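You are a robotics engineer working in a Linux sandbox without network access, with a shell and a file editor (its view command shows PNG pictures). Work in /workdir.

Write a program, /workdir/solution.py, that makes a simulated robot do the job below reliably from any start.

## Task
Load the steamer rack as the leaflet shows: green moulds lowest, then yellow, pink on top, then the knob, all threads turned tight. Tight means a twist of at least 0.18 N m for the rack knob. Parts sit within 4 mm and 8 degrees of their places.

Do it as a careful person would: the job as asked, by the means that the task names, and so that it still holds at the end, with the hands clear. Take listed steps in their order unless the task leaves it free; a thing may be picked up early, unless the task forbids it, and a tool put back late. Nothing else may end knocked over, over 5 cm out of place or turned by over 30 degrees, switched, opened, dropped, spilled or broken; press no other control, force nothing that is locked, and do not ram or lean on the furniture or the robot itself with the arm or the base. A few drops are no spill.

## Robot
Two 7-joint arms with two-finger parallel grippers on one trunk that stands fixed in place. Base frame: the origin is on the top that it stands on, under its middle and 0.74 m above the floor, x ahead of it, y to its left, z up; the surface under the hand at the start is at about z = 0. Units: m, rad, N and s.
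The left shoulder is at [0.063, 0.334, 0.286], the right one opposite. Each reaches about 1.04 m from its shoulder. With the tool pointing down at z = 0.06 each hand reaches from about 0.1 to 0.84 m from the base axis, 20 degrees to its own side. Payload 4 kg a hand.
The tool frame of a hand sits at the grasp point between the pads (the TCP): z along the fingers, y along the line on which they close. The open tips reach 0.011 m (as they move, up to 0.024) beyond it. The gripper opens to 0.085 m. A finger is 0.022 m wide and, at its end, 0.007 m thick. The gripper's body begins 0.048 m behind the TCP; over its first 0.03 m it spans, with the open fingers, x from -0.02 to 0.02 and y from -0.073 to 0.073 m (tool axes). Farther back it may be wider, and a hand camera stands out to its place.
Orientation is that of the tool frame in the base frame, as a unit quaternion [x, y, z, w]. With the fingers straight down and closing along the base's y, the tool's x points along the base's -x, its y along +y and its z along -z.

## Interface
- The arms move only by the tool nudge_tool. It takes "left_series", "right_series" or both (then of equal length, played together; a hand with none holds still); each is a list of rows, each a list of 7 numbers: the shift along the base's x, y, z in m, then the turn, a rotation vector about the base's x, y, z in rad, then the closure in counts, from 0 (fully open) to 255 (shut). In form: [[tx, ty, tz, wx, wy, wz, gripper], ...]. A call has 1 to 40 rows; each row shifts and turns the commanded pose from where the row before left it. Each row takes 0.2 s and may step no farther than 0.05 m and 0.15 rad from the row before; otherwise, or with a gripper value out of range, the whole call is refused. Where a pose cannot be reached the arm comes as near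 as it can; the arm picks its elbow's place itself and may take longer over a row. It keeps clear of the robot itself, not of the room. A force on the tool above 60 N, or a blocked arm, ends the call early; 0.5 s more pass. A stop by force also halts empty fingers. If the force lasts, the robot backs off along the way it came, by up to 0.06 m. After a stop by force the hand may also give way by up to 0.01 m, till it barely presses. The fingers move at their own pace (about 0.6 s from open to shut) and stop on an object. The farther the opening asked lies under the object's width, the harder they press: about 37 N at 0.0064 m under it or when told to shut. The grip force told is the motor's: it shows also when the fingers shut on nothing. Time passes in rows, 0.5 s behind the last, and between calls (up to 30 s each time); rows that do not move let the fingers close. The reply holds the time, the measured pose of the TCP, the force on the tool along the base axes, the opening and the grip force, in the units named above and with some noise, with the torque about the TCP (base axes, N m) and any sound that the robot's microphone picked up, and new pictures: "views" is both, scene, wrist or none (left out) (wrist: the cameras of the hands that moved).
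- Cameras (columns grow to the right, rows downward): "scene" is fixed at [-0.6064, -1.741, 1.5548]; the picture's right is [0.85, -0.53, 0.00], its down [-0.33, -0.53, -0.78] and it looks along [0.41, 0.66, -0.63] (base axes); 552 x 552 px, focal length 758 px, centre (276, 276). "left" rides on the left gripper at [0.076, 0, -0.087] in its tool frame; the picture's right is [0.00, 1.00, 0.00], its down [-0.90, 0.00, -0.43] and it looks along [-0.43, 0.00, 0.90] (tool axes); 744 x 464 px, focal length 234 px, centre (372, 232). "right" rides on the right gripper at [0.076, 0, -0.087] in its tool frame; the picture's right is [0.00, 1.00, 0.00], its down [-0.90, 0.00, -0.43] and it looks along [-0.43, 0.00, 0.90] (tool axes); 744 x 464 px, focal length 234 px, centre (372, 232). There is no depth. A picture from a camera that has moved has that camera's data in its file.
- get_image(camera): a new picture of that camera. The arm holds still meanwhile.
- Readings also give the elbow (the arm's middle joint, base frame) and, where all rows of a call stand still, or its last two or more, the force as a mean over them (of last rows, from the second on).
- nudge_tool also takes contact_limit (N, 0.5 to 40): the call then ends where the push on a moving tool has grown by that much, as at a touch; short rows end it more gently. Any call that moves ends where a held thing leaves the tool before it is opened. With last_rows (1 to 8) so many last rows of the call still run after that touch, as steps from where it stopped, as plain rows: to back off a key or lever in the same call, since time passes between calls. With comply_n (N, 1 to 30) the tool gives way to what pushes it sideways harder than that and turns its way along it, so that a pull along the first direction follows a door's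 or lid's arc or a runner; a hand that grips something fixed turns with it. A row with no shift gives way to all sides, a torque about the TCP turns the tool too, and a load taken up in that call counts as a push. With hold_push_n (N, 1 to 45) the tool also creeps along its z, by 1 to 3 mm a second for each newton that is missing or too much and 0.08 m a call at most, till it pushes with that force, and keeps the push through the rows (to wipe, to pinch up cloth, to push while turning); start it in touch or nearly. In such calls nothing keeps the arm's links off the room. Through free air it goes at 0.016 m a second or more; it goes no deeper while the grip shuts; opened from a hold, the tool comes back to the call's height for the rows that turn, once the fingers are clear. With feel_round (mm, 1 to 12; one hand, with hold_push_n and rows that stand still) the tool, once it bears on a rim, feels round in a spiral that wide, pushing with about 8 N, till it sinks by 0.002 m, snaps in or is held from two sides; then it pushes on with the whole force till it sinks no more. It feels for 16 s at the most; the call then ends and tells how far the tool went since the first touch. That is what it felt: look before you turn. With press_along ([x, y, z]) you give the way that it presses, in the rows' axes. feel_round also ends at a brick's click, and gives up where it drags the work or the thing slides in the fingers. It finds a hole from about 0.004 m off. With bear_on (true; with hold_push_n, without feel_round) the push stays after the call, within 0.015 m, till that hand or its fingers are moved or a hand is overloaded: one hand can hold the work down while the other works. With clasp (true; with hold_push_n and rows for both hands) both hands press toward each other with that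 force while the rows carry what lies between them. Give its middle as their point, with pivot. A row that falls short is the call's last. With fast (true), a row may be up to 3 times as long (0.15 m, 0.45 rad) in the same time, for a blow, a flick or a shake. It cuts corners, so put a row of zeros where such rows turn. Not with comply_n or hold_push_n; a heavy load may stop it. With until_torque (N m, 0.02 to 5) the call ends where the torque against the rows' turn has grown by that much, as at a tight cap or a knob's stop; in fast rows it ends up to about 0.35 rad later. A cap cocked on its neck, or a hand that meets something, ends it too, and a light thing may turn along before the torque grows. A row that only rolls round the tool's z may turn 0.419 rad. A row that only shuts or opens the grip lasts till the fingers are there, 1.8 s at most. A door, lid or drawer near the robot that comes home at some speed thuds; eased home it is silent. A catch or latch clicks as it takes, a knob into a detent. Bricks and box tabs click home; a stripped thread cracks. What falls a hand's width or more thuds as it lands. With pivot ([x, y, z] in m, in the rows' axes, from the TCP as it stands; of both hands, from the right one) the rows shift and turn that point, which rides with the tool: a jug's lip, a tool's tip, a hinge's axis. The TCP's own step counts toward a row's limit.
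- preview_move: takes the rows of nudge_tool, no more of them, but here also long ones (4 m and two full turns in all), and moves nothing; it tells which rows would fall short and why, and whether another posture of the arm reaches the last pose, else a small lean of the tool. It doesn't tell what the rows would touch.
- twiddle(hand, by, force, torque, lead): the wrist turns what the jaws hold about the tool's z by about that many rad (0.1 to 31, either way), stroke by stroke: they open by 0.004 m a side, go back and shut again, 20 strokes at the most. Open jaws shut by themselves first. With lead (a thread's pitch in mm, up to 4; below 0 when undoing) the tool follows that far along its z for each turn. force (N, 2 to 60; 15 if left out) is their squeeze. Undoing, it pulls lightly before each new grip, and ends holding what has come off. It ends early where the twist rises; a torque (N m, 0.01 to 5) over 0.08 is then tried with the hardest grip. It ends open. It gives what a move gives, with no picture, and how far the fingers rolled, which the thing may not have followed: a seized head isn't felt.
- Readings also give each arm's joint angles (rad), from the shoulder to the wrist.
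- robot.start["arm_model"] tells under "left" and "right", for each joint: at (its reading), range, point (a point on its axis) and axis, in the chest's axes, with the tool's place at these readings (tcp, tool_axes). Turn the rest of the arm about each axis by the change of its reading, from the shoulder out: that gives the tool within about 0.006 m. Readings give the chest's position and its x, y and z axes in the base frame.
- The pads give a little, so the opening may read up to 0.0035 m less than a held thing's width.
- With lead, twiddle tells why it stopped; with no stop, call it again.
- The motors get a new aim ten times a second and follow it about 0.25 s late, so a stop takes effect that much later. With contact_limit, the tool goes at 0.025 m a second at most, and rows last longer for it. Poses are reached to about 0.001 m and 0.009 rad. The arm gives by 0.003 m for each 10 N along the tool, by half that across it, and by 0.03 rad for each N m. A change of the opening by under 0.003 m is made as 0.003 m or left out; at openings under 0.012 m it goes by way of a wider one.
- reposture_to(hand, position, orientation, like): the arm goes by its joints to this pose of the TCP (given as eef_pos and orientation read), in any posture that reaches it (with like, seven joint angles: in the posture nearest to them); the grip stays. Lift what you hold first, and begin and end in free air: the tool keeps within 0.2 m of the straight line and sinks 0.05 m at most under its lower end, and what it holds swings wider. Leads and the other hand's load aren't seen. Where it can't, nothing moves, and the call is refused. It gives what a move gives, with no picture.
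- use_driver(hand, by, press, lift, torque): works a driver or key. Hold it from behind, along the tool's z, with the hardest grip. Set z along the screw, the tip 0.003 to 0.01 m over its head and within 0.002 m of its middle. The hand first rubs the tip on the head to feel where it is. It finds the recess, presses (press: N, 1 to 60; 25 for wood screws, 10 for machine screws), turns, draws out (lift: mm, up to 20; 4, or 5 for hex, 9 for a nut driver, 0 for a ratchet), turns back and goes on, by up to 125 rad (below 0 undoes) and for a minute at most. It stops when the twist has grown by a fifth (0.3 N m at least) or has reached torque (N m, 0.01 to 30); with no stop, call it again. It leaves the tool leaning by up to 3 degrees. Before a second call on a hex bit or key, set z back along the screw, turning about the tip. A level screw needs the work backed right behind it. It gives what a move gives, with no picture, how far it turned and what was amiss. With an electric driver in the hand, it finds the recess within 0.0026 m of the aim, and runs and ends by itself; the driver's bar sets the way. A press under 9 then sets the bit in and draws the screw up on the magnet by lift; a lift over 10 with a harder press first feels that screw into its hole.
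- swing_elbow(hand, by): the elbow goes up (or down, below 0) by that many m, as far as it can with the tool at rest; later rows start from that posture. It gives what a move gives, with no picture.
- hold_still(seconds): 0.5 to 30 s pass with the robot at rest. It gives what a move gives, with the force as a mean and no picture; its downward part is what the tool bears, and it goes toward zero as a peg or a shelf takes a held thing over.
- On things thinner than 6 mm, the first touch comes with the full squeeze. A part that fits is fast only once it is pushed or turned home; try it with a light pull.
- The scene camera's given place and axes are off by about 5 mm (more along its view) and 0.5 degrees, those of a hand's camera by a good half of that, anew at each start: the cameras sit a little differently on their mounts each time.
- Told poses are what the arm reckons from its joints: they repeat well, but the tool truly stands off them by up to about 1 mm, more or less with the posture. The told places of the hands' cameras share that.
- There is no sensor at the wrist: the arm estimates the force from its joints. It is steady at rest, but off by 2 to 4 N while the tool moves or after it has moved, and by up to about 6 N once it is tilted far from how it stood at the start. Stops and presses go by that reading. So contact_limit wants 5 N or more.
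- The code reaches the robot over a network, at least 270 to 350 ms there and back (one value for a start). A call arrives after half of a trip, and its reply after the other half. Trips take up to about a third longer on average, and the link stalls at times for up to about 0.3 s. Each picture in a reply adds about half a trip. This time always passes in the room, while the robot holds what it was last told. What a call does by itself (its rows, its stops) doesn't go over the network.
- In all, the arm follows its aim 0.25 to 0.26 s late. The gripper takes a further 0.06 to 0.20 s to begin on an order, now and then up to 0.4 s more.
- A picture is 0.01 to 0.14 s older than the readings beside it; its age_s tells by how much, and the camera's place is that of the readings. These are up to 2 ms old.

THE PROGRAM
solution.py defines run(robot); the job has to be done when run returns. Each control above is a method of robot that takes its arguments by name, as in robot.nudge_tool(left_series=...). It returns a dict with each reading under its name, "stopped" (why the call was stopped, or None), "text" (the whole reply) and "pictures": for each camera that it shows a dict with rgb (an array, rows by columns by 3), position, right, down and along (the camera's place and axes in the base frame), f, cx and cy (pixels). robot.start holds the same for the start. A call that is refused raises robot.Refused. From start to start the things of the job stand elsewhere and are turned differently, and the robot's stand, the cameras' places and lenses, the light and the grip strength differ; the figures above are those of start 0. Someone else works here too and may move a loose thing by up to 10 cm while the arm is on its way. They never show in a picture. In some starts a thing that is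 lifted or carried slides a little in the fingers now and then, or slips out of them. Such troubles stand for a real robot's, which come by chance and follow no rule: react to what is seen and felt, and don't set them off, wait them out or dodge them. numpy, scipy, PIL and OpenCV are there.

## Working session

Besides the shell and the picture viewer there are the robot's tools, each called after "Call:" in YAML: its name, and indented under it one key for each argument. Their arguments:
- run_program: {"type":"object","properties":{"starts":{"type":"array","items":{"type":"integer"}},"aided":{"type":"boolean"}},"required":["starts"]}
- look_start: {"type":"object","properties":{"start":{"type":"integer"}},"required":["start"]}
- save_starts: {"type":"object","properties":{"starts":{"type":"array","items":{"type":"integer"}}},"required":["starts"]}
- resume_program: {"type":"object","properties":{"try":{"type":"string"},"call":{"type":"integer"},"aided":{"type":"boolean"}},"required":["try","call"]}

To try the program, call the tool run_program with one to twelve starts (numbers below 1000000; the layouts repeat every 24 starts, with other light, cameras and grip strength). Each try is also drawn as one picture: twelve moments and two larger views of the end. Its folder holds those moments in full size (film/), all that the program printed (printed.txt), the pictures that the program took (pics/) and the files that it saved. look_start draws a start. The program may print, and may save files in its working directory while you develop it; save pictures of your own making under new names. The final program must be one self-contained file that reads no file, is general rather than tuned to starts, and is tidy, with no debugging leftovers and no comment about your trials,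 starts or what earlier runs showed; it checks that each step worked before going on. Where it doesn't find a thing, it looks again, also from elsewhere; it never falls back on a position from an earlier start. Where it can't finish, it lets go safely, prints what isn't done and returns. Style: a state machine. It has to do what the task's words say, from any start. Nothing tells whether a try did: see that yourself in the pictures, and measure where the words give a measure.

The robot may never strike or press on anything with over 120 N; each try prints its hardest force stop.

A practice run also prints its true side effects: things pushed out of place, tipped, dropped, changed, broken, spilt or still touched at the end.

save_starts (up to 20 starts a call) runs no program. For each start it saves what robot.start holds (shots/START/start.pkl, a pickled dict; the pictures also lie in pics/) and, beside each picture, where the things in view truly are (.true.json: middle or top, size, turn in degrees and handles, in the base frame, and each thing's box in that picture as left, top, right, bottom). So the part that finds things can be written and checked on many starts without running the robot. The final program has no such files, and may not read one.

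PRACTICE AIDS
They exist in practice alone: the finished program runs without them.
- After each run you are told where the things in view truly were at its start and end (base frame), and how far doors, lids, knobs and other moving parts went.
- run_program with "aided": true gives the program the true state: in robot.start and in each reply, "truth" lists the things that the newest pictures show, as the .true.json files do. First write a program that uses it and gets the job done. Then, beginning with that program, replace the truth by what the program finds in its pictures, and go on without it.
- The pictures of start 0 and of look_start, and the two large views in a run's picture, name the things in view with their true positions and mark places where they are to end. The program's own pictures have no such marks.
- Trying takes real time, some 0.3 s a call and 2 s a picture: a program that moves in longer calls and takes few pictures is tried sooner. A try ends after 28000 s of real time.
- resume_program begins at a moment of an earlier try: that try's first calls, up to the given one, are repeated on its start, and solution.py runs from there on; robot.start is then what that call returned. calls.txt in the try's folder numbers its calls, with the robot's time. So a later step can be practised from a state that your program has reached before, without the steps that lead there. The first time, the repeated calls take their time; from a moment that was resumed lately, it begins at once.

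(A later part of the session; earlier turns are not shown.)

```bash
cd /workdir; cat src/c_arm.py
```

```text
# ------------------------------------------------------------------------------- moving an arm

ARM_MARGIN = 0.012                                   # least distance of a link from anything
JOINT_MARGIN = 0.22                                  # least angle left to a joint limit
LEAST_AGILITY = 0.055
AMPLE = 0.7                                          # more ease than this is no better
SWING_COST = 0.04
CRUISE = ROD_TOP + 0.055                             # the empty hand travels at least this high
COURSES = ("round", "wide", "straight")
PARKING = {"left": ((0.28, 0.5), (0.34, 0.29), (0.27, 0.3)), "right": ((0.13, -0.61), (0.1, -0.56))}

STRIDE = np.array([0.14, 0.14, 0.06, 0.75, 0.3])     # the longest leg of a detour
DETOUR_BOUNDS = (-0.1, -0.7, 0.17, -np.inf, -0.3), (0.52, 0.55, 0.36, np.inf, 1.0)


@dataclass
class Reach:
    """Postures that the arm can be in at the end of some legs.  Each has what it costs to get
    there, the number of the posture that it set out from, and the elbow's rise before each leg."""
    q: np.ndarray
    cost: np.ndarray
    origin: np.ndarray
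    rises: np.ndarray

    @classmethod
    def of(cls, q, cost=0.0):
        q = np.atleast_2d(q)
        return cls(q, np.zeros(len(q)) + cost, np.arange(len(q)), np.zeros((len(q), 0)))

    def take(self, which):
        return Reach(self.q[which], self.cost[which], self.origin[which], self.rises[which])

    def thinned(self):
        """Without the postures that are close to a cheaper one."""
        kept, left = [], np.argsort(self.cost)
        while len(left):
            kept.append(left[0])
            left = left[length(self.q[left] - self.q[left[0]]) > 0.14]
        return self.take(kept)


@dataclass
class Aim:
    """A pose for the empty hand, the legs that are to follow, and the postures there that allow them."""
    pose: np.ndarray
    onward: list
    postures: np.ndarray
    cost: float
    purpose: object = None


@dataclass
class Way:
    aim: Aim
    legs: list
    cost: float


def apart(postures, others):
    """How far each posture is from each of the others; the joints that carry the arm count most."""
    weights = (1.5, 4, 0.7, 2.5, 0.3, 0.5, 0.2)
    return cdist(postures * weights, others * weights)


def most_novel(postures, known, count):
    """The numbers of those postures that are most unlike the known ones and each other."""
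    novelty, chosen = apart(postures, known).min(1), []
    while len(chosen) < min(count, len(postures)):
        chosen.append(novelty.argmax())
        novelty = np.minimum(novelty, apart(postures, postures[chosen[-1:]])[:, 0])
    return chosen


def legs_of(path):
    """Cuts a path of the hand into short legs, between which the elbow may be swung."""
    poses = resample(path, 0.035, 0.15)
    cuts = np.linspace(0, len(poses) - 1, math.ceil((len(poses) - 1) / 5) + 1).round().astype(int)
    return [poses[a:b + 1] for a, b in zip(cuts, cuts[1:])]


def upright_midway(path):
    """The same path with the hand held upright in its middle, where it then rolls more easily."""
    return np.c_[path[:, :4], path[:, 4] * np.clip(np.abs(np.linspace(-2.5, 2.5, len(path))) - 1, 0, 1)]


def strain(ease):
    return np.maximum(AMPLE - ease, 0) ** 2


def legs_between(poses):
    return [resample(ends, 0.035, 0.15) for ends in zip(poses, poses[1:])]


class Detours:
    """A tree of routes for the empty hand, which branch out from the postures of some aims.

    They unwind a joint, or bring the elbow over the top of its circle, which no swing does."""

    def __init__(self, arm, aims, posts):
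        self.arm, self.posts = arm, posts
        self.aims = [aim for aim in aims for _ in aim.postures]
        self.routes = [aim.pose[None] for aim in self.aims]
        self.q, self.cost = np.vstack([aim.postures for aim in aims]), np.array([aim.cost for aim in self.aims])
        self.staleness = np.zeros(len(self.q))

    def grow(self, wanted):
        """Adds random legs to the routes that end near the wanted postures or in new ground."""
        arm, posts, draw = self.arm, self.posts, self.arm.draw
        parents = np.argsort(self.staleness)[:25]
        self.staleness[parents] += 0.5
        reach = Reach.of(self.q[parents], self.cost[parents])
        least = arm.outset(reach, posts) if len(self.q) < 50 else 0.05
        reach = arm.swung(reach, posts, least, 0)
        reach = reach.take(draw.integers(len(reach.q), size=600))
        starts = np.array([self.routes[k][-1] for k in parents[reach.origin]])
        ends = np.clip(starts + STRIDE * draw.uniform(-1, 1, starts.shape), *DETOUR_BOUNDS)
        reach, free = arm.followed(reach, np.linspace(starts, ends, 6), posts, least)
        kept = np.flatnonzero(free)[most_novel(reach.q[free], self.q, 90)]
        kept = kept[arm.passes(np.linspace(starts[kept], ends[kept], 12), posts)]
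        reach = reach.take(kept)
        self.aims += [self.aims[k] for k in parents[reach.origin]]
        self.routes += [np.vstack([self.routes[k], end]) for k, end in zip(parents[reach.origin], ends[kept])]
        self.staleness = np.r_[self.staleness, apart(reach.q, wanted).min(1) - 3 * apart(reach.q, self.q).min(1)]
        self.q, self.cost = np.vstack([self.q, reach.q]), np.r_[self.cost, reach.cost]
        return np.arange(len(self.q) - len(kept), len(self.q))


class Arm:
    """One arm: its readings, its clearance in the room, and its moves.

    The hand goes exactly along the rows that it is given, while the elbow drifts along.  The shelf
    is too low for the elbow, so it is swung aside, with the hand at rest, wherever that is needed."""

    def __init__(self, robot, side, readings, room):
        self.robot, self.side, self.readings, self.room = robot, side, readings, room
        self.kin = Kinematics(robot.start["arm_model"][side], np.array(robot.start["chest position"]))
        self.column = (*self.kin.shoulder[:2], 0.05, 0, 0.34)
        self.housing = (*self.kin.shoulder[:2], 0.08, 0.18, 0.34)      # of the shoulder, whichever way it is turned
        self.other = None
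        self.aim = self.position, self.axes          # the commanded pose
        self.closure = 0
        self.mount = np.zeros(6)                     # the camera's true place on its mount
        self.shunned = []                            # grips that have not worked
        self.draw = np.random.default_rng(0)

    @property
    def q(self):
        return np.array(self.readings[self.side + "_joint angles"])

    @property
    def position(self):
        return np.array(self.readings[self.side + "_eef_pos"])

    @property
    def axes(self):
        return Rotation.from_quat(self.readings[self.side + "_orientation"]).as_matrix()

    @property
    def opening(self):
        return self.readings[self.side + "_opening"]

    @property
    def pose(self):
        """The commanded pose as (x, y, z, azimuth, tilt)."""
        position, axes = self.aim
        azimuth = bearing(axes[:, 1]) - math.pi / 2
        return np.r_[position, azimuth, math.atan2(-axes[:2, 2] @ heading(azimuth), -axes[2, 2])]

    def holds(self, width):
        return self.readings[self.side + "_finger_force"] > 6 and abs(self.opening - width) < 0.008

    # -- clearance

    def outline(self):
        """A few balls that cover the whole arm as it stands now."""
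        links, tcp, tool = self.kin.links(self.q)
        hand = np.vstack([WRIST_BALLS, BRACKET_BALLS, (0, 0.035, -0.06, 0.045), (0, -0.035, -0.06, 0.045),
                          (0, 0, -0.01, 0.055)])
        return np.vstack([links, carried(hand, tcp, tool)])

    def surroundings_gap(self, balls, posts):
        return np.minimum.reduce([self.room.gap(balls), ball_gap(balls, self.other.outline()),
                                  post_gap(balls, [self.column, self.other.column, self.other.housing, *posts])])

    def eases(self, q, posts):
        """How freely each joint and each piece of arm and wrist stands in these postures.

        Below 0 a margin is broken."""
        valid = np.isfinite(q).all(-1)
        links, tcp, tool = self.kin.links(q[valid])
        wrist = carried(WRIST_BALLS, tcp, tool)
        gaps = self.surroundings_gap(np.concatenate([links, wrist], -2), [post for post in posts if post[4] > 0.1])
        gaps[:, :8] = np.minimum(gaps[:, :8], links[..., 2] - links[..., 3] - Room.CLUTTER)
        gaps[:, 8:] = np.minimum(gaps[:, 8:], ball_gap(wrist, links[:, :3]))
        slack = self.kin.slack(q[valid]) - JOINT_MARGIN
        untangled = np.minimum(slack[:, [2, 4]].min(1) / 1.4, AMPLE + q[valid, 1] * self.kin.sense[1])
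        eases = np.full(valid.shape + (9 + gaps.shape[1],), -10.0)
        eases[valid] = np.c_[slack / 0.25, np.maximum(untangled, 0.2),
                             (self.kin.agility(q[valid]) - LEAST_AGILITY) / 0.06, (gaps - ARM_MARGIN) / 0.03]
        return eases

    def standing_ease(self, poses, posts):
        """The ease at each pose with the best place of the elbow, however the rolling joints are wound."""
        return np.delete(self.eases(self.kin.postures(poses), posts), [0, 2, 4, 6, 7], -1).min(-1).max(-1)

    def hand_gap(self, poses, opening, posts, load=()):
        """The clearance of the fingers, and of what they hold, at each pose."""
        balls = np.vstack([finger_balls(opening), BRACKET_BALLS, *load])
        return self.surroundings_gap(carried(balls, poses[..., :3], tool_axes(poses)), posts).min(-1)

    # -- planning

    def aim_at(self, pose, onward, cost, posts, purpose=None):
        """The aim, if any posture at this pose lets the arm go on along the legs."""
        q = self.kin.postures(pose[None])[0]
        q = np.vstack([q, q * (1, -1, 1, 1, 1, 1, 1) + (math.pi, 0, math.pi, 0, 0, 0, 0)])
        if self.q[5] * self.kin.sense[5] < 0:        # the wrist is bent the other way
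            q = np.vstack([q, q * (1, 1, 1, 1, 1, -1, 1) + (0, 0, 0, 0, math.pi, 0, math.pi)])
        q = wrap(q[self.eases(wrap(q), posts).min(-1) >= 0])
        end = len(q) and self.rehearse(Reach.of(q), onward, posts)
        return Aim(pose, onward, q[np.unique(end.origin)], cost, purpose) if end else None

    def outset(self, reach, posts):
        """The least eases for the first legs: what stands too tight may stay so, but get no worse."""
        return np.minimum(self.eases(reach.q, posts).max(0) - 0.05, 0)

    def swung(self, reach, posts, least, leeway):
        """These postures, and all that a swing of the elbow leads to."""
        q = self.kin.swings(reach.q, leeway)[1:]
        eases, rises = self.eases(q, posts), self.kin.elbow_height(q) - self.kin.elbow_height(reach.q)
        costs = SWING_COST + 0.1 * np.abs(rises) + 0.2 * np.maximum.accumulate(strain(eases.min(-1)))
        worth = np.logical_and.accumulate((eases >= least).all(-1)) & (np.abs(rises) > 0.012)
        before, none = reach.take(np.r_[np.arange(len(reach.q)), np.nonzero(worth)[2]]), 0 * reach.cost
        return Reach(np.vstack([reach.q, q[worth]]), before.cost + np.r_[none, costs[worth]], before.origin,
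                     np.column_stack([before.rises, np.r_[none, rises[worth]]]))

    def followed(self, reach, leg, posts, least):
        """Where a leg takes these postures, and which of them have room all along it."""
        track = self.kin.follow(reach.q, leg)
        eases = self.eases(track, posts)
        return (replace(reach, q=track[-1], cost=reach.cost + 0.005 * len(leg) + strain(eases.min(-1)).mean(0)),
                (eases >= least).all((0, 2)))

    def rehearse(self, reach, legs, posts, leeway=0.0):
        """Plays legs through on the model, with every swing before each; None if there is no way."""
        outset = self.outset(reach, posts)
        for count, leg in enumerate(legs):
            least = np.minimum(outset * (count < 2), -leeway)
            reach, free = self.followed(self.swung(reach, posts, least, leeway).thinned(), leg, posts, least)
            if not free.any():
                return None
            reach = reach.take(free)
        return reach

    def bearing_change(self, start, end):
        """By how much the arm turns about its column between two places."""
        return bearing(end[:2] - self.kin.shoulder[:2]) - bearing(start[:2] - self.kin.shoulder[:2])

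    def winding(self, twist):
        """About how far the last joint turns, if the hand is turned by this much against the arm."""
        return -self.kin.sense[6] * twist

    def path(self, start, end, level, ramp, course):
        """A path of the hand between two poses: straight, round the arm's column, or wider round it.

        Over the share `ramp` of the way at each end the hand goes to and from the level."""
        share = np.linspace(0, 1, 10)
        path = start + share[:, None] * (end - start)
        if course != "straight":
            column = self.kin.shoulder[:2]
            radius = np.interp(share, (0, 1), length(path[[0, -1], :2] - column))
            radius += 0.09 * np.sin(math.pi * share) * (course == "wide")
            angle = bearing(start[:2] - column) + share * self.bearing_change(start, end)
            path[:, :2] = column + radius[:, None] * heading(angle)
        path[:, 2] = np.interp(share, (0, ramp, 1 - ramp, 1), (start[2], level, level, end[2])) if ramp else level
        return np.vstack([start, path, end])

    def passes(self, paths, posts):
        """Whether the empty hand has room along these paths, given by their poses along the first axis."""
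        least = min(ARM_MARGIN, self.hand_gap(self.pose, self.opening, posts) - 0.002)
        return self.hand_gap(paths, self.opening, posts).min(0) >= least

    def plain_paths(self, start, end, posts, least_ease):
        """Those of the usual paths between two poses that seem to have room for the empty hand."""
        for ramp in (1 / 3, 0):
            for course in COURSES:
                path = self.path(start, end, max(CRUISE, (start[2] + end[2]) / 2), ramp, course)
                rolling = abs(end[3] - start[3] - self.bearing_change(start, end)) > 1 and min(start[4], end[4]) > 0.2
                for path in (upright_midway(path), path) if rolling else (path,):
                    if self.passes(resample(path, 0.015, 0.1), posts) and self.standing_ease(path[2:-2], posts).min() >= least_ease:
                        yield path

    def completed(self, q, route, return_route, aim, posts):
        """The way along a route that ends in this posture, plainly on to the end of the aim's
        return route, with the wrist going either way round, and back along that."""
        reach, start, target = Reach.of(q), route[-1], return_route[-1]
        before, after = legs_between(route), legs_between(return_route[::-1])
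        unturned = start[3] + self.bearing_change(start, target)
        rolls = {by: abs(q[6] + self.winding(by)) for by in wrap(target[3] - unturned) + TAU * np.arange(-1, 2)}
        for by in sorted((by for by in rolls if rolls[by] < 3.8), key=rolls.get):
            end = np.r_[target[:3], unturned + by, target[4]]
            for path in islice(self.plain_paths(start, end, posts, self.outset(reach, posts).min()), 1 if before or after else 3):
                there = self.rehearse(reach, legs_of(path), posts)
                done = there and self.rehearse(there, after + aim.onward, posts)
                if done:
                    return Way(aim, before + legs_of(path) + after, aim.cost + done.cost.min() + 0.1 * len(before))
                if there:
                    break
        return None

    def detour_to(self, aims, posts, patience):
        """Grows routes from the arm and from the aims in turn, and tries to join those that come close."""
        out, back = Detours(self, [Aim(self.pose, [], self.q[None], 0.0)], posts), Detours(self, aims, posts)
        for count in range(patience):
            outs, backs = (np.arange(len(out.q)), back.grow(out.q)) if count % 2 else (out.grow(back.q), np.arange(len(back.q)))
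            gaps = apart(out.q[outs], back.q[backs])
            guess = np.where(gaps < 2, gaps + 0.3 * (out.cost[outs, None] + back.cost[backs]), np.inf)
            for _ in range(3):
                if np.isfinite(guess).any():
                    row, column = np.unravel_index(guess.argmin(), guess.shape)
                    guess[row], guess[:, column], i, k = np.inf, np.inf, outs[row], backs[column]
                    way = self.completed(out.q[i], out.routes[i], back.routes[k], back.aims[k], posts)
                    if way:
                        return way
        return None

    def way_to(self, aims, posts, patience):
        """The cheapest way found to one of these aims, which come the likeliest first; or None."""
        tried, ways = [], []
        for aim in aims:
            tried.append(aim)
            ways += filter(None, [self.completed(self.q, self.pose[None], aim.pose[None], aim, posts)])
            if ways and min(way.cost for way in ways) < aim.cost + 0.8 + 0.3 * len(tried):
                break
        if tried and not ways:
            return self.detour_to(tried, posts, patience)
        return min(ways, key=lambda way: way.cost, default=None)

    # -- moves

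    def call(self, control, **arguments):
        try:
            self.readings.update(control(**arguments))
        except self.robot.Refused as refusal:
            raise Trouble(f"the {self.side} arm refused a move: {refusal}") from refusal
        if self.readings["stopped"]:
            self.aim = self.position, self.axes
        return self.readings["stopped"]

    def rows(self, poses):
        positions = np.vstack([self.aim[0], poses[:, :3]])
        axes = np.concatenate([self.aim[1][None], tool_axes(poses)])
        turns = Rotation.from_matrix(axes[1:] @ transposed(axes[:-1])).as_rotvec()
        return [[*map(float, row), self.closure] for row in np.hstack([np.diff(positions, axis=0), turns])]

    def glide(self, *corners, step=0.03, swing=0.13, **options):
        """Moves the tool through these poses; gives the reason if it was stopped on the way."""
        corners = np.vstack([self.pose, *corners])
        corners[:, 3] = np.unwrap(corners[:, 3])
        poses = resample(corners, step, swing, ease=True)[1:]
        for piece in np.array_split(poses, math.ceil(len(poses) / 40)):
            rows = self.rows(piece)
            self.aim = piece[-1, :3], tool_axes(piece[-1])
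            stopped = self.call(self.robot.nudge_tool, **{self.side + "_series": rows}, **options)
            if stopped:
                return stopped
        return None

    def move(self, *corners, **options):
        """A glide through free air, which has to arrive."""
        stopped = self.glide(*corners, **options)
        if stopped or length(self.position - self.aim[0]) > 0.006:
            self.aim = self.position, self.axes
            raise Trouble(f"the {self.side} hand did not arrive: {stopped or 'it fell short'}")

    def swing(self, rise):
        before = self.q
        stopped = self.call(self.robot.swing_elbow, hand=self.side, by=float(rise + math.copysign(0.003, rise)))
        if stopped or length(self.q - before) < 0.025:
            raise Trouble(f"the {self.side} elbow did not swing: {stopped or 'it fell short'}")

    def go(self, legs, posts, ahead=()):
        """Goes along these legs, and leaves the elbow where it is needed for the legs ahead."""
        legs, swings = list(legs), 0
        while legs or ahead:
            reach = (self.rehearse(Reach.of(self.q), [*legs, *ahead], posts, leeway=0.15)
                     or self.rehearse(Reach.of(self.q), [*legs, *ahead], posts, leeway=0.35))
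            if reach is None or swings > 4:
                raise Trouble(f"the {self.side} arm has no room to go on")
            rises = reach.rises[(reach.cost + 0.05 * swings * (reach.rises[:, 0] != 0)).argmin()]
            if rises[0]:
                self.swing(rises[0])
                swings += 1
            elif legs:
                count = min(np.r_[np.flatnonzero(rises), len(legs), 4])
                self.move(*(leg[1:] for leg in legs[:count]))
                legs, swings = legs[count:], 0
            else:
                break

    def set_opening(self, opening):
        self.closure = int(np.clip(round(255 * (1 - opening / FULLY_OPEN)), 0, 255))
        self.call(self.robot.nudge_tool, **{self.side + "_series": [[0.0] * 6 + [self.closure]]})

    def rise(self, posts):
        """Lifts the hand straight up, clear of the parts round it."""
        pose = self.pose
        top = max([Room.CLUTTER] + [top for x, y, radius, _, top in posts if length(pose[:2] - (x, y)) < radius + 0.08])
        if pose[2] < top + 0.04:
            self.glide(raised(pose, top + 0.04 - pose[2]), contact_limit=15)

    def shot(self):
        return Shot(self, self.robot.get_image(camera=self.side)["pictures"][self.side])

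    # -- places to stand

    def stand_at(self, poses, posts, dislike, patience):
        """Takes the empty hand to the least disliked of these poses that it finds a way to."""
        ease = np.minimum(self.standing_ease(poses, posts), (self.hand_gap(poses, self.opening, posts) - ARM_MARGIN) / 0.03)
        order = [k for k in np.argsort(dislike + 2 * strain(ease)) if ease[k] >= 0]
        way = self.way_to(filter(None, (self.aim_at(poses[k], [], dislike[k], posts) for k in order[:6])), posts, patience)
        if way is None:
            raise Trouble(f"the {self.side} arm finds no way to where it should stand")
        self.go(way.legs, posts)

    def stand_over(self, eye, azimuth, posts):
        """Brings the camera to this point, looking down, with the hand near this azimuth."""
        poses = np.array([(0, 0, 0, azimuth + by, tilt) for by in np.arange(12) * TAU / 12 for tilt in (0.1, 0.3)])
        poses[:, :3] = eye - tool_axes(poses) @ CAMERA
        self.stand_at(poses, posts, np.abs(wrap(poses[:, 3] - azimuth)), 40)

    def park(self, posts):
        """Folds the arm away to its own side of the table."""
        places = np.array(PARKING[self.side])
        if length(places - self.position[:2]).min() > 0.02 or self.position[2] < CRUISE - 0.02:
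            start = self.pose
            poses = np.array([(*place, CRUISE, start[3] + self.bearing_change(start, place) + by, 0)
                              for place in places for by in (0, 0.7, -0.7, 1.4, -1.4)])
            self.stand_at(poses, posts, 0.1 * np.arange(len(poses)), 150)
```

```bash
cd /workdir; cat src/d_vision.py src/e_fit.py src/e_tipped.py
```

```text
# ------------------------------------------------------------------------------------ pictures

class Shot:
    """A hand camera's picture, and which of its pixels the robot itself does not hide."""

    def __init__(self, arm, picture):
        self.arm = arm
        self.origin = np.array(picture["position"])
        self.frame = Rotation.from_matrix(np.column_stack([picture[k] for k in ("right", "down", "along")])).as_matrix()
        self.focal, self.centre = picture["f"], np.array([picture["cx"], picture["cy"]]) - 0.5
        self.rgb = cv2.GaussianBlur(np.asarray(picture["rgb"], np.float32), (0, 0), 0.7)
        self.clear = np.ones(self.rgb.shape[:2], np.uint8)
        self.hide(carried(finger_balls(arm.opening), arm.position, arm.axes))
        self.hide([(x, y, z, radius) for x, y, radius, bottom, top in (arm.column, arm.other.column, *Room.MAST)
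                   for z in np.arange(bottom, min(top, self.origin[2]), radius / 2)])
        self.rgb *= 170 / np.percentile(self.rgb[self.clear > 0].max(-1), 70)

    def camera(self, mount=None):
        mount = self.arm.mount if mount is None else mount
        return self.origin + self.frame @ mount[:3], self.frame @ Rotation.from_rotvec(mount[3:]).as_matrix()

    @property
    def eye(self):
        return self.camera()[0]

    def project(self, points, mount=None):
        eye, frame = self.camera(mount)
        rays = (points - eye) @ frame
        return self.centre + self.focal * rays[..., :2] / np.maximum(rays[..., 2:], 1e-3)

    def hide(self, balls):
        around = heading(np.arange(12) * TAU / 12)
        for ball in np.asarray(balls):
            ray = ball[:3] - self.eye
            if ray @ self.frame[:, 2] > 1.5 * ball[3]:
                across = np.linalg.svd(ray[None])[2][1:]
                rim = self.project(ball[:3] + 1.1 * ball[3] * around @ across)
                cv2.fillConvexPoly(self.clear, np.int32(np.clip(np.round(rim), -5000, 5000)), 0)

    def outline(self, xy, z, radius):
        """The pixels round a level circle."""
        rim = np.column_stack([xy + radius * heading(np.arange(36) * TAU / 36), np.full(36, z)])
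        return np.int32(np.clip(np.round(self.project(rim)), -5000, 5000))

    def hide_part(self, part):
        """Leaves out what a part covers; one can still look through a plate's holes."""
        cover, radius = np.zeros_like(self.clear), RADIUS[part.kind]
        if part.kind == "plate":
            cv2.fillConvexPoly(cover, self.outline(part.xy, part.base + SHEET, radius), 1)
            for hole in holes(part):
                cv2.fillConvexPoly(cover, self.outline(hole, part.base + SHEET, HOLE_RADIUS), 0)
        else:
            ends = np.vstack([self.outline(part.xy, z, radius) for z in (part.base, part.top)])
            cv2.fillConvexPoly(cover, cv2.convexHull(ends), 1)
        self.clear[cv2.dilate(cover, np.ones((3, 3), np.uint8)) > 0] = 0

    def read(self, pixels):
        """Colours at a 2-D array of pixel places, and whether they are in sight."""
        pixels = np.float32(np.clip(pixels, -5000, 5000))
        return (cv2.remap(self.rgb, pixels, None, cv2.INTER_LINEAR, borderMode=cv2.BORDER_REPLICATE),
                cv2.remap(self.clear, pixels, None, cv2.INTER_NEAREST) > 0)

    def colours(self, xy, z, radii):
        """The colours on level circles, by radius and by 36 bearings; NaN where hidden."""
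        points = xy + np.multiply.outer(radii, heading(np.arange(36) * TAU / 36))
        rgb, seen = self.read(self.project(np.dstack([points, np.full(points.shape[:2], z)])))
        return np.where(seen[..., None], rgb, np.nan)


# -------------------------------------------------------------------------------- finding parts

ROUND_EDGES = {"plate": (0.007, (0.075,)), "foot": (0.0075, (0.069,)), "mould": (0.037, (0.025,)),
               "knob": (0.04, (0.0175,)), "spacer": (0.027, (0.011, 0.0056))}    # height and radii
WIDEST_VIEW = 1.15                                   # tangent of the angle from straight down


def slopes(image):
    return np.stack([cv2.Sobel(image, cv2.CV_32F, *order) / 8 for order in ((1, 0), (0, 1))], -1)


def square(half):
    return np.dstack(np.meshgrid(*[np.arange(-half, half + 1)] * 2))


class EdgeMap:
    """A picture's edges as they lie on a level plane, in a square round a place."""

    def __init__(self, shot, middle, z, reach):
        self.pixel = (shot.eye[2] - z) / shot.focal
        self.grid = middle + self.pixel * square(round(reach / self.pixel))
        self.rgb, seen = shot.read(shot.project(np.dstack([self.grid, np.full(self.grid.shape[:2], z)])))
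        self.seen = np.float32(cv2.erode(np.uint8(seen), np.ones((3, 3), np.uint8)))
        dx, dy = np.moveaxis(slopes(self.rgb), -1, 0)
        xx, yy, xy = (np.einsum("ijk,ijk->ij", a, b) for a, b in ((dx, dx), (dy, dy), (dx, dy)))
        self.straight, self.slanting = np.array([xx - yy, 2 * xy]) * self.seen / (xx + yy + 40)

    def match(self, weight, across):
        """For each place, how much shows there of an outline, given by its weight and the way across it."""
        weight = weight / weight.sum()
        score = (cv2.filter2D(self.straight, -1, weight * np.cos(2 * bearing(across)))
                 + cv2.filter2D(self.slanting, -1, weight * np.sin(2 * bearing(across))))
        return score / np.maximum(cv2.filter2D(self.seen, -1, weight, borderType=cv2.BORDER_CONSTANT), 0.75)


def roundness(shot, z, radii):
    """A map of how much of these level circles shows as an edge, for each place of their middle."""
    edges = EdgeMap(shot, shot.eye[:2], z, WIDEST_VIEW * (shot.eye[2] - z))
    offsets = square(int(max(radii) / edges.pixel) + 5)
    rings = [np.exp(-0.5 * ((length(offsets) - radius / edges.pixel) / 0.9) ** 2) for radius in radii]
    return edges.grid, edges.match(sum(ring / ring.sum() for ring in rings), offsets)


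def colour_name(rgb, share=0.7):
    """The name of the colour that this share of the samples has, if there is one."""
    rgb = rgb[np.isfinite(rgb).all(-1)]
    if len(rgb) < 30:
        return ""
    hue, saturation, _ = cv2.cvtColor(np.float32(rgb[None]), cv2.COLOR_RGB2HSV)[0].T
    even = (saturation > 0.1) & (np.abs(saturation - np.median(saturation)) < 0.08)
    for name, middle, spread in (("green", 110, 40), ("yellow", 47, 22), ("pink", 330, 54)):
        if np.mean(even & (np.abs(wrap(hue - middle, 360)) < spread)) > share:
            return name
    return ""


def hole_pattern(shot, xy, z):
    """How plainly three dark holes show round this place, and the bearing of one of them."""
    grey = shot.colours(xy, z, (0.036, 0.046, 0.056)).mean(-1)
    if np.isfinite(grey).mean() < 0.5:
        return 0.0, 0.0
    wave = np.nanmean((np.nanmean(grey) - grey) * np.exp(3j * np.arange(36) * TAU / 36))
    return abs(wave) / np.nanmean(grey), np.angle(wave) / 3


def identify(shot, kind, xy):
    """The part, if what lies inside a round edge at this place looks like one of its kind."""
    z = ROUND_EDGES[kind][0]
    if kind == "mould":
        colour = colour_name(shot.colours(xy, z, (0.005, 0.011, 0.017)))
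        return Part(kind, xy, TRAY_FLOOR, colour=colour) if colour else None
    if kind == "knob":
        fits = colour_name(shot.colours(xy, z, (0.004, 0.009, 0.014))) == "pink"
        return Part(kind, xy, TRAY_FLOOR / 2) if fits else None
    if kind == "spacer":
        bore, top = shot.colours(xy, z, (0.002, 0.0083)).mean(-1)
        return Part(kind, xy, TRAY_FLOOR / 2) if np.mean(top > 1.1 * bore.mean()) > 0.8 else None
    strength, yaw = hole_pattern(shot, xy, z)
    if kind == "plate":
        return Part(kind, xy, TRAY_FLOOR, yaw) if strength > 0.2 else None
    return Part(kind, xy) if strength < 0.15 else None


def detect(shot, least):
    """The parts on the table that a picture seems to show, each with its score, best first."""
    found = []
    for kind, (z, radii) in ROUND_EDGES.items():         # a part covers those of the kinds after it
        grid, score = roundness(shot, z, radii)
        peaks = (score > least) & (score >= cv2.dilate(score, np.ones((15, 15), np.uint8)))
        for value, xy in sorted(zip(score[peaks], grid[peaks]), key=lambda peak: -peak[0]):
            covered = any(length(xy - part.xy) < RADIUS[part.kind] + RADIUS[kind] / 2
                          and known > min(value - 0.15, 0.55) for known, part in found)
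            part = None if covered else identify(shot, kind, xy)
            if part:
                found.append((value, part))
    return sorted(found, key=lambda entry: -entry[0])


# ------------------------------------------------------------------------------ measuring parts

def circle(radius, z, count, brighter=0, at=(0.0, 0.0), far_only=False):
    """Rows for the points of a level circle: place, outward direction, brighter side, far_only.

    `brighter` is 1 for outside, -1 for inside and 0 if unknown.  A circle that is `far_only`
    shows as an edge only where it faces away from the camera."""
    outward = heading(np.arange(count) * TAU / count)
    return np.column_stack([at + radius * outward, np.tile(z, count), outward,
                            np.tile((0, brighter, far_only), (count, 1))])


RIMS = {"plate": circle(RADIUS["plate"], SHEET, 120, -1), "foot": circle(0.069, 0.0075, 120)}


def plate_circles(filled=()):
    """Rows for a plate's rim, vents and holes; in place of a hole that is filled, the mould's rim shows."""
    rows = [RIMS["plate"][::2]]
    for number, angle in enumerate(np.arange(3) * TAU / 3):
        hole = HOLE_OFFSET * heading(angle)
        rows.append(circle(0.025, MOULD_SEAT, 24, 0, hole) if number in filled else circle(HOLE_RADIUS, SHEET, 24, 1, hole))
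        rows += [circle(VENT_RADIUS, SHEET, 6, 1, out * heading(angle + TAU / 6 + by)) for out, by in VENTS]
    return np.vstack(rows)


CIRCLES = {"plate": plate_circles(), "foot": RIMS["foot"], "mould": circle(0.025, 0.034, 60),
           "knob": np.vstack([circle(0.0161, 0.04, 60), circle(0.018, 0.038, 48, far_only=True)]),
           "spacer": np.vstack([circle(0.011, 0.0255, 36), circle(0.0056, 0.025, 24)])}
DOWN_THE_BORE = {"spacer": np.vstack([circle(0.011, 0.0255, 24), circle(BORE_RADIUS, 0, 48, -1)])}


def placed(rows, state):
    """The points of these rows and their outward directions, for a state (x, y, base, yaw)."""
    spin = turn(2, state[3]).T
    return rows[:, :3] @ spin + state[:3], rows[:, 3:6] @ spin


def find_edges(shot, rows, state, window):
    """Looks across each point of a part's circles for the strongest edge within `window` pixels.

    Gives the rows that have one, its pixel, the way across it, and how many rows were in sight."""
    points, outward = placed(rows, state)
    pixels = shot.project(points)
    along = shot.project(points + 1e-4 * np.cross(UP, outward)) - pixels
    across = along[:, ::-1] * (-1, 1) / (length(along)[:, None] + 1e-12)
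    steps = np.arange(-window - 1, window + 1.01, 0.5)
    rgb, seen = shot.read(pixels[:, None] + steps[:, None] * across[:, None])
    slope = rgb[:, 2:] - rgb[:, :-2]
    strength = np.where(rows[:, 6:7] == 0, length(slope) / math.sqrt(3), rows[:, 6:7] * slope.mean(-1))
    best = (strength[:, 1:-1] * (1 - 0.5 * (steps[2:-2] / window) ** 2)).argmax(1) + 1
    before, peak, after = (strength[np.arange(len(rows)), best + k] for k in (-1, 0, 1))
    offset = steps[best + 1] + 0.25 * (before - after) / np.minimum(before - 2 * peak + after, -1e-6)
    rays = points - shot.eye
    in_sight = (seen.all(1) & (length(rays[:, :2]) < -WIDEST_VIEW * rays[:, 2])
                & ((rows[:, 7] == 0) | ((rays * outward).sum(1) > 0)))
    good = in_sight & (peak > 4) & (peak >= np.maximum(before, after))
    return rows[good], (pixels + offset[:, None] * across)[good], across[good], in_sight.sum()


def fit(shots, parts, windows=(5, 3, 2), height=False, mount=False, circles=CIRCLES):
    """Moves the parts to where their circles match the edges in the pictures.

    With `height` their heights are fitted too, and with `mount` the camera's place on the hand.
    Gives for each part the share of its points in sight that lie on an edge."""
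    arm = shots[0].arm
    free = np.array([1, 1, height, 1])
    for window in windows:
        states = np.array([(*part.xy, part.base, part.yaw) for part in parts])
        edges = [(shot, k, *find_edges(shot, circles[part.kind], states[k], window))
                 for shot in shots for k, part in enumerate(parts)]
        edges = [entry for entry in edges if entry[-1] > 10]

        def misses(change):
            moved = states + change[6:].reshape(-1, 4) * free
            camera = arm.mount + change[:6] if mount else None
            return [((shot.project(placed(rows, moved[k])[0], camera) - pixels) * across).sum(1)
                    for shot, k, rows, pixels, across, _ in edges]

        stiffness = np.r_[np.full(6, 30), np.ravel([(10, 10, 100, 1 if part.kind == "plate" else 1e5) for part in parts])]
        change = least_squares(lambda x: np.concatenate(misses(x) + [x * stiffness]), np.zeros(len(stiffness)),
                               loss="soft_l1", f_scale=window / 8, x_scale=1e-3, max_nfev=8).x
        left_over = misses(change)
        for part, state in zip(parts, states + change[6:].reshape(-1, 4) * free):
            part.xy, part.base, part.yaw = state[:2], state[2], state[3]
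        if mount:
            arm.mount = arm.mount + change[:6]
    matched, in_sight = np.zeros((2, len(parts)))
    for (_, k, *_, count), miss in zip(edges, left_over):
        matched[k] += np.sum(np.abs(miss) < 1.2)
        in_sight[k] += count
    return matched / np.maximum(in_sight, 24)


def contrast(shot, rows, state):
    """How unlike it is outside a part's circles and inside, and how well the brighter side fits; up to 2."""
    points, outward = placed(rows, state)
    rgb, seen = shot.read(shot.project(points[:, None] + np.array([[-0.002], [0.002]]) * outward[:, None]))
    step, seen = rgb[:, 1] - rgb[:, 0], seen.all(1)
    brighter = np.where(rows[:, 6] == 0, length(step) / 2, rows[:, 6] * step.mean(1))
    return np.sum((np.tanh(length(step) / 50) + np.tanh(brighter / 30))[seen]) / max(seen.sum(), 20)


def measure(shot, part, height=False, filled=(), spin=TAU / 6):
    """Moves a part to where it is seen, close to its known place, and gives how well it matches there.

    A plate may have some of its holes filled, and may have turned by as much as `spin`."""
    if part.kind != "plate":
        return fit([shot], [part], (9, 5, 3, 2), height)[0]
    rows = plate_circles(filled)
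    fit([shot], [part], (7, 5, 3, 2), height, circles=RIMS)
    part.yaw += max(np.arange(-spin, spin, 0.025),
                    key=lambda by: contrast(shot, rows, (*part.xy, part.base, part.yaw + by)) - 0.02 * abs(by))
    return fit([shot], [part], (3, 2), height, circles={"plate": rows})[0]


def measure_held(shot, part):
    """The same for a part in the fingers; of a spacer it is the bore's lower end that counts."""
    if part.kind != "spacer":
        return measure(shot, part, height=part.kind != "mould")
    guesses = [replace(part, xy=xy) for xy in (part.xy, *(part.xy + 0.0025 * heading(np.arange(6) * TAU / 6)))]
    matches = [fit([shot], [guess], (4, 3, 2), circles=DOWN_THE_BORE)[0] for guess in guesses]
    part.xy = guesses[np.argmax(matches)].xy
    return max(matches)


def sight_disc(shot, disc, filled, astray):
    """The foot, or a plate with these holes filled, as it is seen at its known height; or None.

    Unless it may have gone astray, it is sought only close to its known place."""
    rim, seen = RIMS[disc.kind][0], replace(disc)
    if astray:
        grid, score = roundness(shot, disc.base + rim[2], rim[:1])
        score[length(grid - disc.xy) > STRAYING] = 0
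        seen.xy = grid[np.unravel_index(score.argmax(), score.shape)]
    match = measure(shot, seen, filled=filled, spin=math.pi if astray else TAU / 6)
    return seen if match > 0.38 and (disc.kind == "plate" or identify(shot, "foot", seen.xy)) else None


def sight_rod(shot, xy):
    """The middle of the rod's tip near a place: an even disc, dark or bright, in a ring of another shade."""
    steps = np.arange(-0.003, 0.003, 0.0001)
    places = np.dstack(np.meshgrid(xy[0] + steps, xy[1] + steps, ROD_TOP)).reshape(-1, 1, 3)
    around = np.column_stack([heading(np.arange(24) * TAU / 24), np.zeros(24)])
    core, disc, ring = (shot.read(shot.project(places + radius * around))[0] for radius in (0.0015, 0.0028, 0.0044))
    score = (np.tanh(length(ring - disc) / 25) - np.tanh(length(disc - core) / 25)).mean(1)
    return places[(score - (length(places[:, 0, :2] - xy) / 0.008) ** 2).argmax(), 0, :2]


# ------------------------------------------------------------------------ parts that have fallen

PROFILE = {"mould": ((0.018, -0.0265), (0.0225, -0.0075), (0.0252, -0.0075), (0.0252, 0.0075)),
           "knob": ((0.011, -0.031), (0.011, -0.011), (0.0155, -0.011), (0.0185, 0.005), (0.016, 0.009)),
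           "spacer": ((0.011, -0.013), (0.011, 0.013))}      # radius and height of its circles, from where it is widest
ON_ITS_SIDE = {"mould": np.radians([90, 68]), "knob": np.radians([85, 68]), "spacer": np.radians([90])}
TILE = 0.05                                          # within a square this wide a part keeps its outline


def attitudes(part):
    """The part in all the ways in which it can come to rest at its place."""
    standing = [(0.0, 0.0)] + [(math.pi, 0.0)] * (part.kind != "spacer")
    return [replace(part, tip=tip, yaw=yaw) for tip, yaw in (*standing, *product(ON_ITS_SIDE[part.kind], AZIMUTHS))]


def drawing(part, eye, z, pixel):
    """The part as it shows from the eye on a level plane, with the end that faces the eye in a second shade."""
    frame, around = turn(2, part.yaw) @ turn(1, part.tip), heading(np.arange(24) * TAU / 24)
    rings = np.array([np.c_[radius * around, np.full(24, height)] for radius, height in PROFILE[part.kind]]) @ frame.T
    rays = rings + (*part.xy, part.base - rings[..., 2].min()) - eye
    points = (eye[:2] + rays[..., :2] * (z - eye[2]) / rays[..., 2:] - part.xy) / pixel
    half = int(np.abs(points).max()) + 4
    canvas, points = np.zeros((8 * half + 4,) * 2, np.uint8), np.int32(4 * (points + half + 0.5))
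    for ends in zip(points, points[1:]):
        cv2.fillConvexPoly(canvas, cv2.convexHull(np.vstack(ends)), 200)
    for end, outward in ((0, -frame[:, 2]), (-1, frame[:, 2])):
        if rays[end, 0] @ outward < -0.3 * length(rays[end, 0]):
            cv2.fillConvexPoly(canvas, points[end], 100)
    return cv2.GaussianBlur(cv2.resize(np.float32(canvas) / 200, (2 * half + 1,) * 2, interpolation=cv2.INTER_AREA), (0, 0), 0.6)


def sight_fallen(shot, part):
    """How well a part matches in its best attitude within half a tile of its place, and the part as it lies there."""
    z = RADIUS[part.kind]
    edges, best = EdgeMap(shot, part.xy, z, TILE / 2 + 2 * z + 0.01), (0.0, part)
    close = np.abs(edges.grid - part.xy).max(-1) <= TILE / 2 + edges.pixel
    for guess in attitudes(part) if edges.seen[close].any() else ():
        shape = drawing(guess, shot.eye, z, edges.pixel)
        score = edges.match(length(slopes(shape)), slopes(shape)) * close
        spot = np.unravel_index(score.argmax(), score.shape)
        if score[spot] > best[0]:
            rgb = cv2.getRectSubPix(edges.rgb, shape.shape, (float(spot[1]), float(spot[0])))
            inside, outside = rgb[shape > 0.45], rgb[(shape > 0) & (shape < 0.1)]
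            if (np.median(inside) > 1.15 * np.median(outside) if part.kind == "spacer"
                    else colour_name(inside, share=0.5) == (part.colour or "pink")):
                best = score[spot], replace(guess, xy=edges.grid[spot])
    return best


def find_fallen(shot, part):
    """The same for a part that may lie anywhere below the camera."""
    places = TILE * square(4).reshape(-1, 2)
    places = shot.eye[:2] + places[length(places) < 0.6 * shot.eye[2]]
    return max((sight_fallen(shot, replace(part, xy=xy)) for xy in places), key=lambda entry: entry[0])
```

```bash
cd /workdir; cat src/f_plan.py
```

```text
# ---------------------------------------------------------------------------- planning a transfer

WIDTH = {"mould": 0.052, "plate": 0.0235, "spacer": 0.022, "knob": 0.037}        # where it is gripped
GRIP_DEPTH = {"mould": 0.011, "plate": 0.0145, "spacer": 0.011, "knob": 0.015}    # finger tips below its top
PLAY = 0.016                                         # the fingers open by this much more than the width
ANY_TILT = np.radians([10, 20, 30, 40, 50])
THREADING_TILT = np.radians([38])                    # the camera then looks down the bore, at the rod
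RACK_TILTS = {"mould": ANY_TILT, "plate": THREADING_TILT, "spacer": THREADING_TILT, "knob": np.zeros(1)}
TIPPING_TILTS = np.radians([-30, -20, -10]), np.radians([60])       # to turn a part over: at the pick, at the place
HAND_MARGIN = 0.003
STROKE = 2.2                                         # how far the hand rolls at a time to turn the knob
LIFT = 0.07                                          # a carried part then clears all loose ones
OVER_ROD = ROD_TOP + 0.025


def posts_of(parts):
    """Upright cylinders (x, y, radius, bottom, top) that cover these parts."""
    posts = []
    for part in parts:
        if part.kind == "foot":
            posts.append((*part.xy, ROD_RADIUS, 0, ROD_TOP))
        elif part.kind == "plate":
            posts += [(*part.xy, HUB_RADIUS, 0, part.top), (*part.xy, RADIUS["plate"], -1, part.base - 0.005)]
        else:
            posts.append((*part.xy, RADIUS[part.kind] + 0.008 * part.lying, 0, part.top))
    return posts


def holes(plate):
    return plate.xy + HOLE_OFFSET * heading(plate.yaw + np.arange(3) * TAU / 3)


def seated_mould(plate, xy, colour):
    return Part("mould", xy, plate.base + MOULD_SEAT - HEIGHT["mould"], colour=colour)


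def grip_pose(part, azimuth, tilt):
    """The pose in which the pads bear on this part where it is widest."""
    azimuth, tilt = np.broadcast_arrays(azimuth, tilt)
    reach, depth, sine, cosine = finger_reach(WIDTH[part.kind]), GRIP_DEPTH[part.kind], np.sin(tilt), np.cos(tilt)
    widest = np.interp(part.tip, (0, math.pi / 2, math.pi), (HEIGHT[part.kind], RADIUS[part.kind], depth))
    back = reach * sine - np.minimum(2 / 3 * depth * sine / cosine, PAD_HALF_WIDTH * cosine)
    z = part.base + max(widest - depth, TRAY_FLOOR) + reach * cosine + PAD_HALF_WIDTH * np.abs(sine)
    return np.concatenate([part.xy + back[..., None] * heading(azimuth), np.stack([z, azimuth, tilt], -1)], -1)


def grips(part, azimuths, tilts):
    return grip_pose(part, *np.meshgrid(azimuths, tilts)).reshape(-1, 5)


def sighting_pose(xy, pose):
    """This pose, moved sideways till the camera is straight above a place."""
    return np.r_[xy - (tool_axes(pose) @ CAMERA)[:2], pose[2:]]


def look_pose(part, grip):
    """Where the hand stops to look at a part before it takes it in this grip."""
    return sighting_pose(part.xy, raised(np.r_[grip[:4], max(grip[4], 0)], 0.05))


def way_out(goal, place):
    """The pose above a place in which the finger tips are clear again."""
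    return raised(place, max((OVER_ROD if goal.racked else 0) - goal.top + GRIP_DEPTH[goal.kind], 0.06))


def covering_balls(part):
    if part.kind == "plate":
        balls = np.column_stack([0.066 * heading(np.arange(16) * TAU / 16), np.tile((0.01, 0.014), (16, 1))])
    else:
        balls = np.array([(0, 0, (part.top - part.base) / 2, math.hypot(RADIUS[part.kind], HEIGHT[part.kind] / 2))])
    return balls + (*part.xy, part.base, 0)


def load_balls(part, grip):
    """Balls in the tool frame that cover the part when it is held in this grip."""
    balls = covering_balls(part)
    balls[:, :3] = (balls[:, :3] - grip[:3]) @ tool_axes(grip)
    return balls


@dataclass
class Transfer:
    """How one arm takes a part to its goal.  The poses are those of the hand."""
    arm: Arm
    part: Part
    goal: Part
    pick: np.ndarray
    carry: np.ndarray                                # from above the pick to above the place
    place: np.ndarray

    @property
    def threaded(self):
        """Whether the part goes over the rod."""
        return self.goal.racked and self.goal.kind != "mould"

    @property
    def screwed(self):
        return self.goal.racked and self.goal.kind == "knob"

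    def taking(self):
        """The leg from the look at the part till it is lifted."""
        look = look_pose(self.part, self.pick)
        return resample([look, raised(self.pick, look[2] - self.pick[2]), self.pick, self.carry[0]], 0.035, 0.15)

    def placing(self):
        """The leg from above the place till the hand is clear again."""
        hover, place = self.carry[-1], self.place
        corners = [hover, place]
        if self.screwed:
            corners = [hover, sighting_pose(self.goal.xy, hover), hover, place, turned(place, -STROKE), place]
        return resample(corners + [way_out(self.goal, place)], 0.035, 0.2)

    def legs(self):
        return [self.taking(), *legs_of(self.carry), self.placing()]


def carry_paths(arm, part, goal, pick, place, posts):
    """Paths with room for hand and part from above the pick to above the place, the lowest first."""
    low = OVER_ROD if goal.racked and goal.kind != "mould" else max(LIFT, goal.top + 0.027)
    load = [load_balls(part, pick)]
    for top, ramp in ((low, 4 / 9), (max(low, OVER_ROD), 1 / 3), (max(low, OVER_ROD), 0)):
        for course in COURSES:
            path = arm.path(raised(pick, LIFT - part.base), raised(place, top - goal.base),
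                            top + pick[2] - part.base, ramp, course)
            if (arm.hand_gap(resample(path, 0.012, 0.1), WIDTH[part.kind], posts, load).min() >= 2 * HAND_MARGIN
                    and arm.standing_ease(resample(path, 0.04, 0.2), posts).min() >= 0):
                yield path


def grip_ease(arm, part, poses, posts):
    """How freely hand and arm can come down to each of these grips of a part."""
    descent = poses + np.linspace(0, 0.09, 7)[:, None, None] * (0, 0, 1, 0, 0)
    gap = np.minimum(arm.hand_gap(descent, WIDTH[part.kind] + PLAY, posts).min(0),
                     arm.hand_gap(poses, WIDTH[part.kind], posts))
    ease = (gap - HAND_MARGIN) / 0.008
    roomy = ease >= 0
    if roomy.any():
        ease[roomy] = np.minimum(ease[roomy], arm.standing_ease(poses[roomy], posts))
    return ease


def mishaps(arm, poses):
    """How often a grip much like each of these has not worked."""
    return sum((length(poses[:, :3] - grip[:3]) < 0.02) & (np.abs(wrap(poses[:, 3] - grip[3])) < 0.5) for grip in arm.shunned)


def grip_pairs(arm, part, goal, posts):
    """Pairs of a pick and a place that each have room, with a first guess at their cost."""
    keyed, tipping = part.kind == "plate", part.tip != goal.tip      # all but plates may be spun at will
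    tilts = TIPPING_TILTS if tipping else [RACK_TILTS[part.kind] if goal.racked else ANY_TILT] * 2
    picks = grips(part, [part.yaw + math.pi] if part.lying else AZIMUTHS, tilts[0])
    places = grips(goal, AZIMUTHS + (goal.yaw - part.yaw) * keyed, tilts[1])
    pick_ease, place_ease = grip_ease(arm, part, picks, posts), grip_ease(arm, goal, places, posts)
    looks = np.array([look_pose(part, pick) for pick in picks])
    pick_ease = np.minimum(pick_ease, arm.standing_ease(looks, posts))
    pick_ease[arm.hand_gap(looks, WIDTH[part.kind] + PLAY, posts) < ARM_MARGIN] = -1
    pick_cost, place_cost = strain(pick_ease) + mishaps(arm, picks), strain(place_ease) + mishaps(arm, places)
    swing = arm.bearing_change(part.xy, goal.xy)
    pairs = []
    for i in np.flatnonzero(pick_ease >= 0):
        wound = wrap(arm.q[6] + arm.winding(picks[i, 3] - arm.pose[3] - arm.bearing_change(arm.pose, part.xy)))
        for j in np.flatnonzero((place_ease >= 0) & (tipping | (places[:, 4] == picks[i, 4]))):
            twist = wrap(places[j, 3] - picks[i, 3] - swing)
            if keyed and abs(wrap(part.yaw + swing + twist - goal.yaw, TAU / 3)) > 0.01:
                continue
            for extra in (twist, twist - math.copysign(TAU, twist)):
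                roll = wound + arm.winding(extra)
                rolls = [wound, roll] + [roll + arm.winding(-STROKE)] * (goal.kind == "knob" and goal.racked)
                cost = 0.05 * abs(extra) + 0.3 * picks[i, 4] + pick_cost[i] + place_cost[j]
                guess = cost + 0.05 * abs(wound - arm.q[6]) + 0.4 * max(np.abs(rolls).max() - 2.3, 0)
                place = np.r_[places[j, :3], picks[i, 3] + swing + extra, places[j, 4]]
                pairs.append((guess, cost, (i, (goal, j)), goal, picks[i], place))
    return pairs


def transfer_aims(arm, part, goals, posts, patience):
    """Aims from which this arm can take the part to one of the goals, the likeliest first.

    Grips that have been tried become less likely; `patience` is the number of tries."""
    pairs, tried = [pair for goal in goals for pair in grip_pairs(arm, part, goal, posts)], Counter()
    for _ in range(min(patience, len(pairs))):
        index = min(range(len(pairs)), key=lambda k: pairs[k][0] + 0.06 * sum(tried[end] for end in pairs[k][2]))
        _, cost, ends, goal, pick, place = pairs.pop(index)
        tried.update(ends)
        for carry in islice(carry_paths(arm, part, goal, pick, place, posts), 2):
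            transfer = Transfer(arm, part, goal, pick, carry, place)
            aim = arm.aim_at(look_pose(part, pick), transfer.legs(), cost, posts, transfer)
            if aim:
                yield aim
                break


def handiest_yaw(arm, foot, posts):
    """The turn of the plates in which this arm gets at all holes best; as drawn, if that will do."""
    def merit(yaw):
        plate = Part("plate", foot.xy, COLLAR_TOP, yaw)
        moulds = [seated_mould(plate, xy, "") for xy in holes(plate)]
        return min(AMPLE, *(grip_ease(arm, mould, grips(mould, AZIMUTHS, ANY_TILT), posts).max()
                            for mould in moulds)) - 0.3 * abs(yaw)
    return max(np.radians([0, 20, -20, 40, -40, 60]), key=merit)
```

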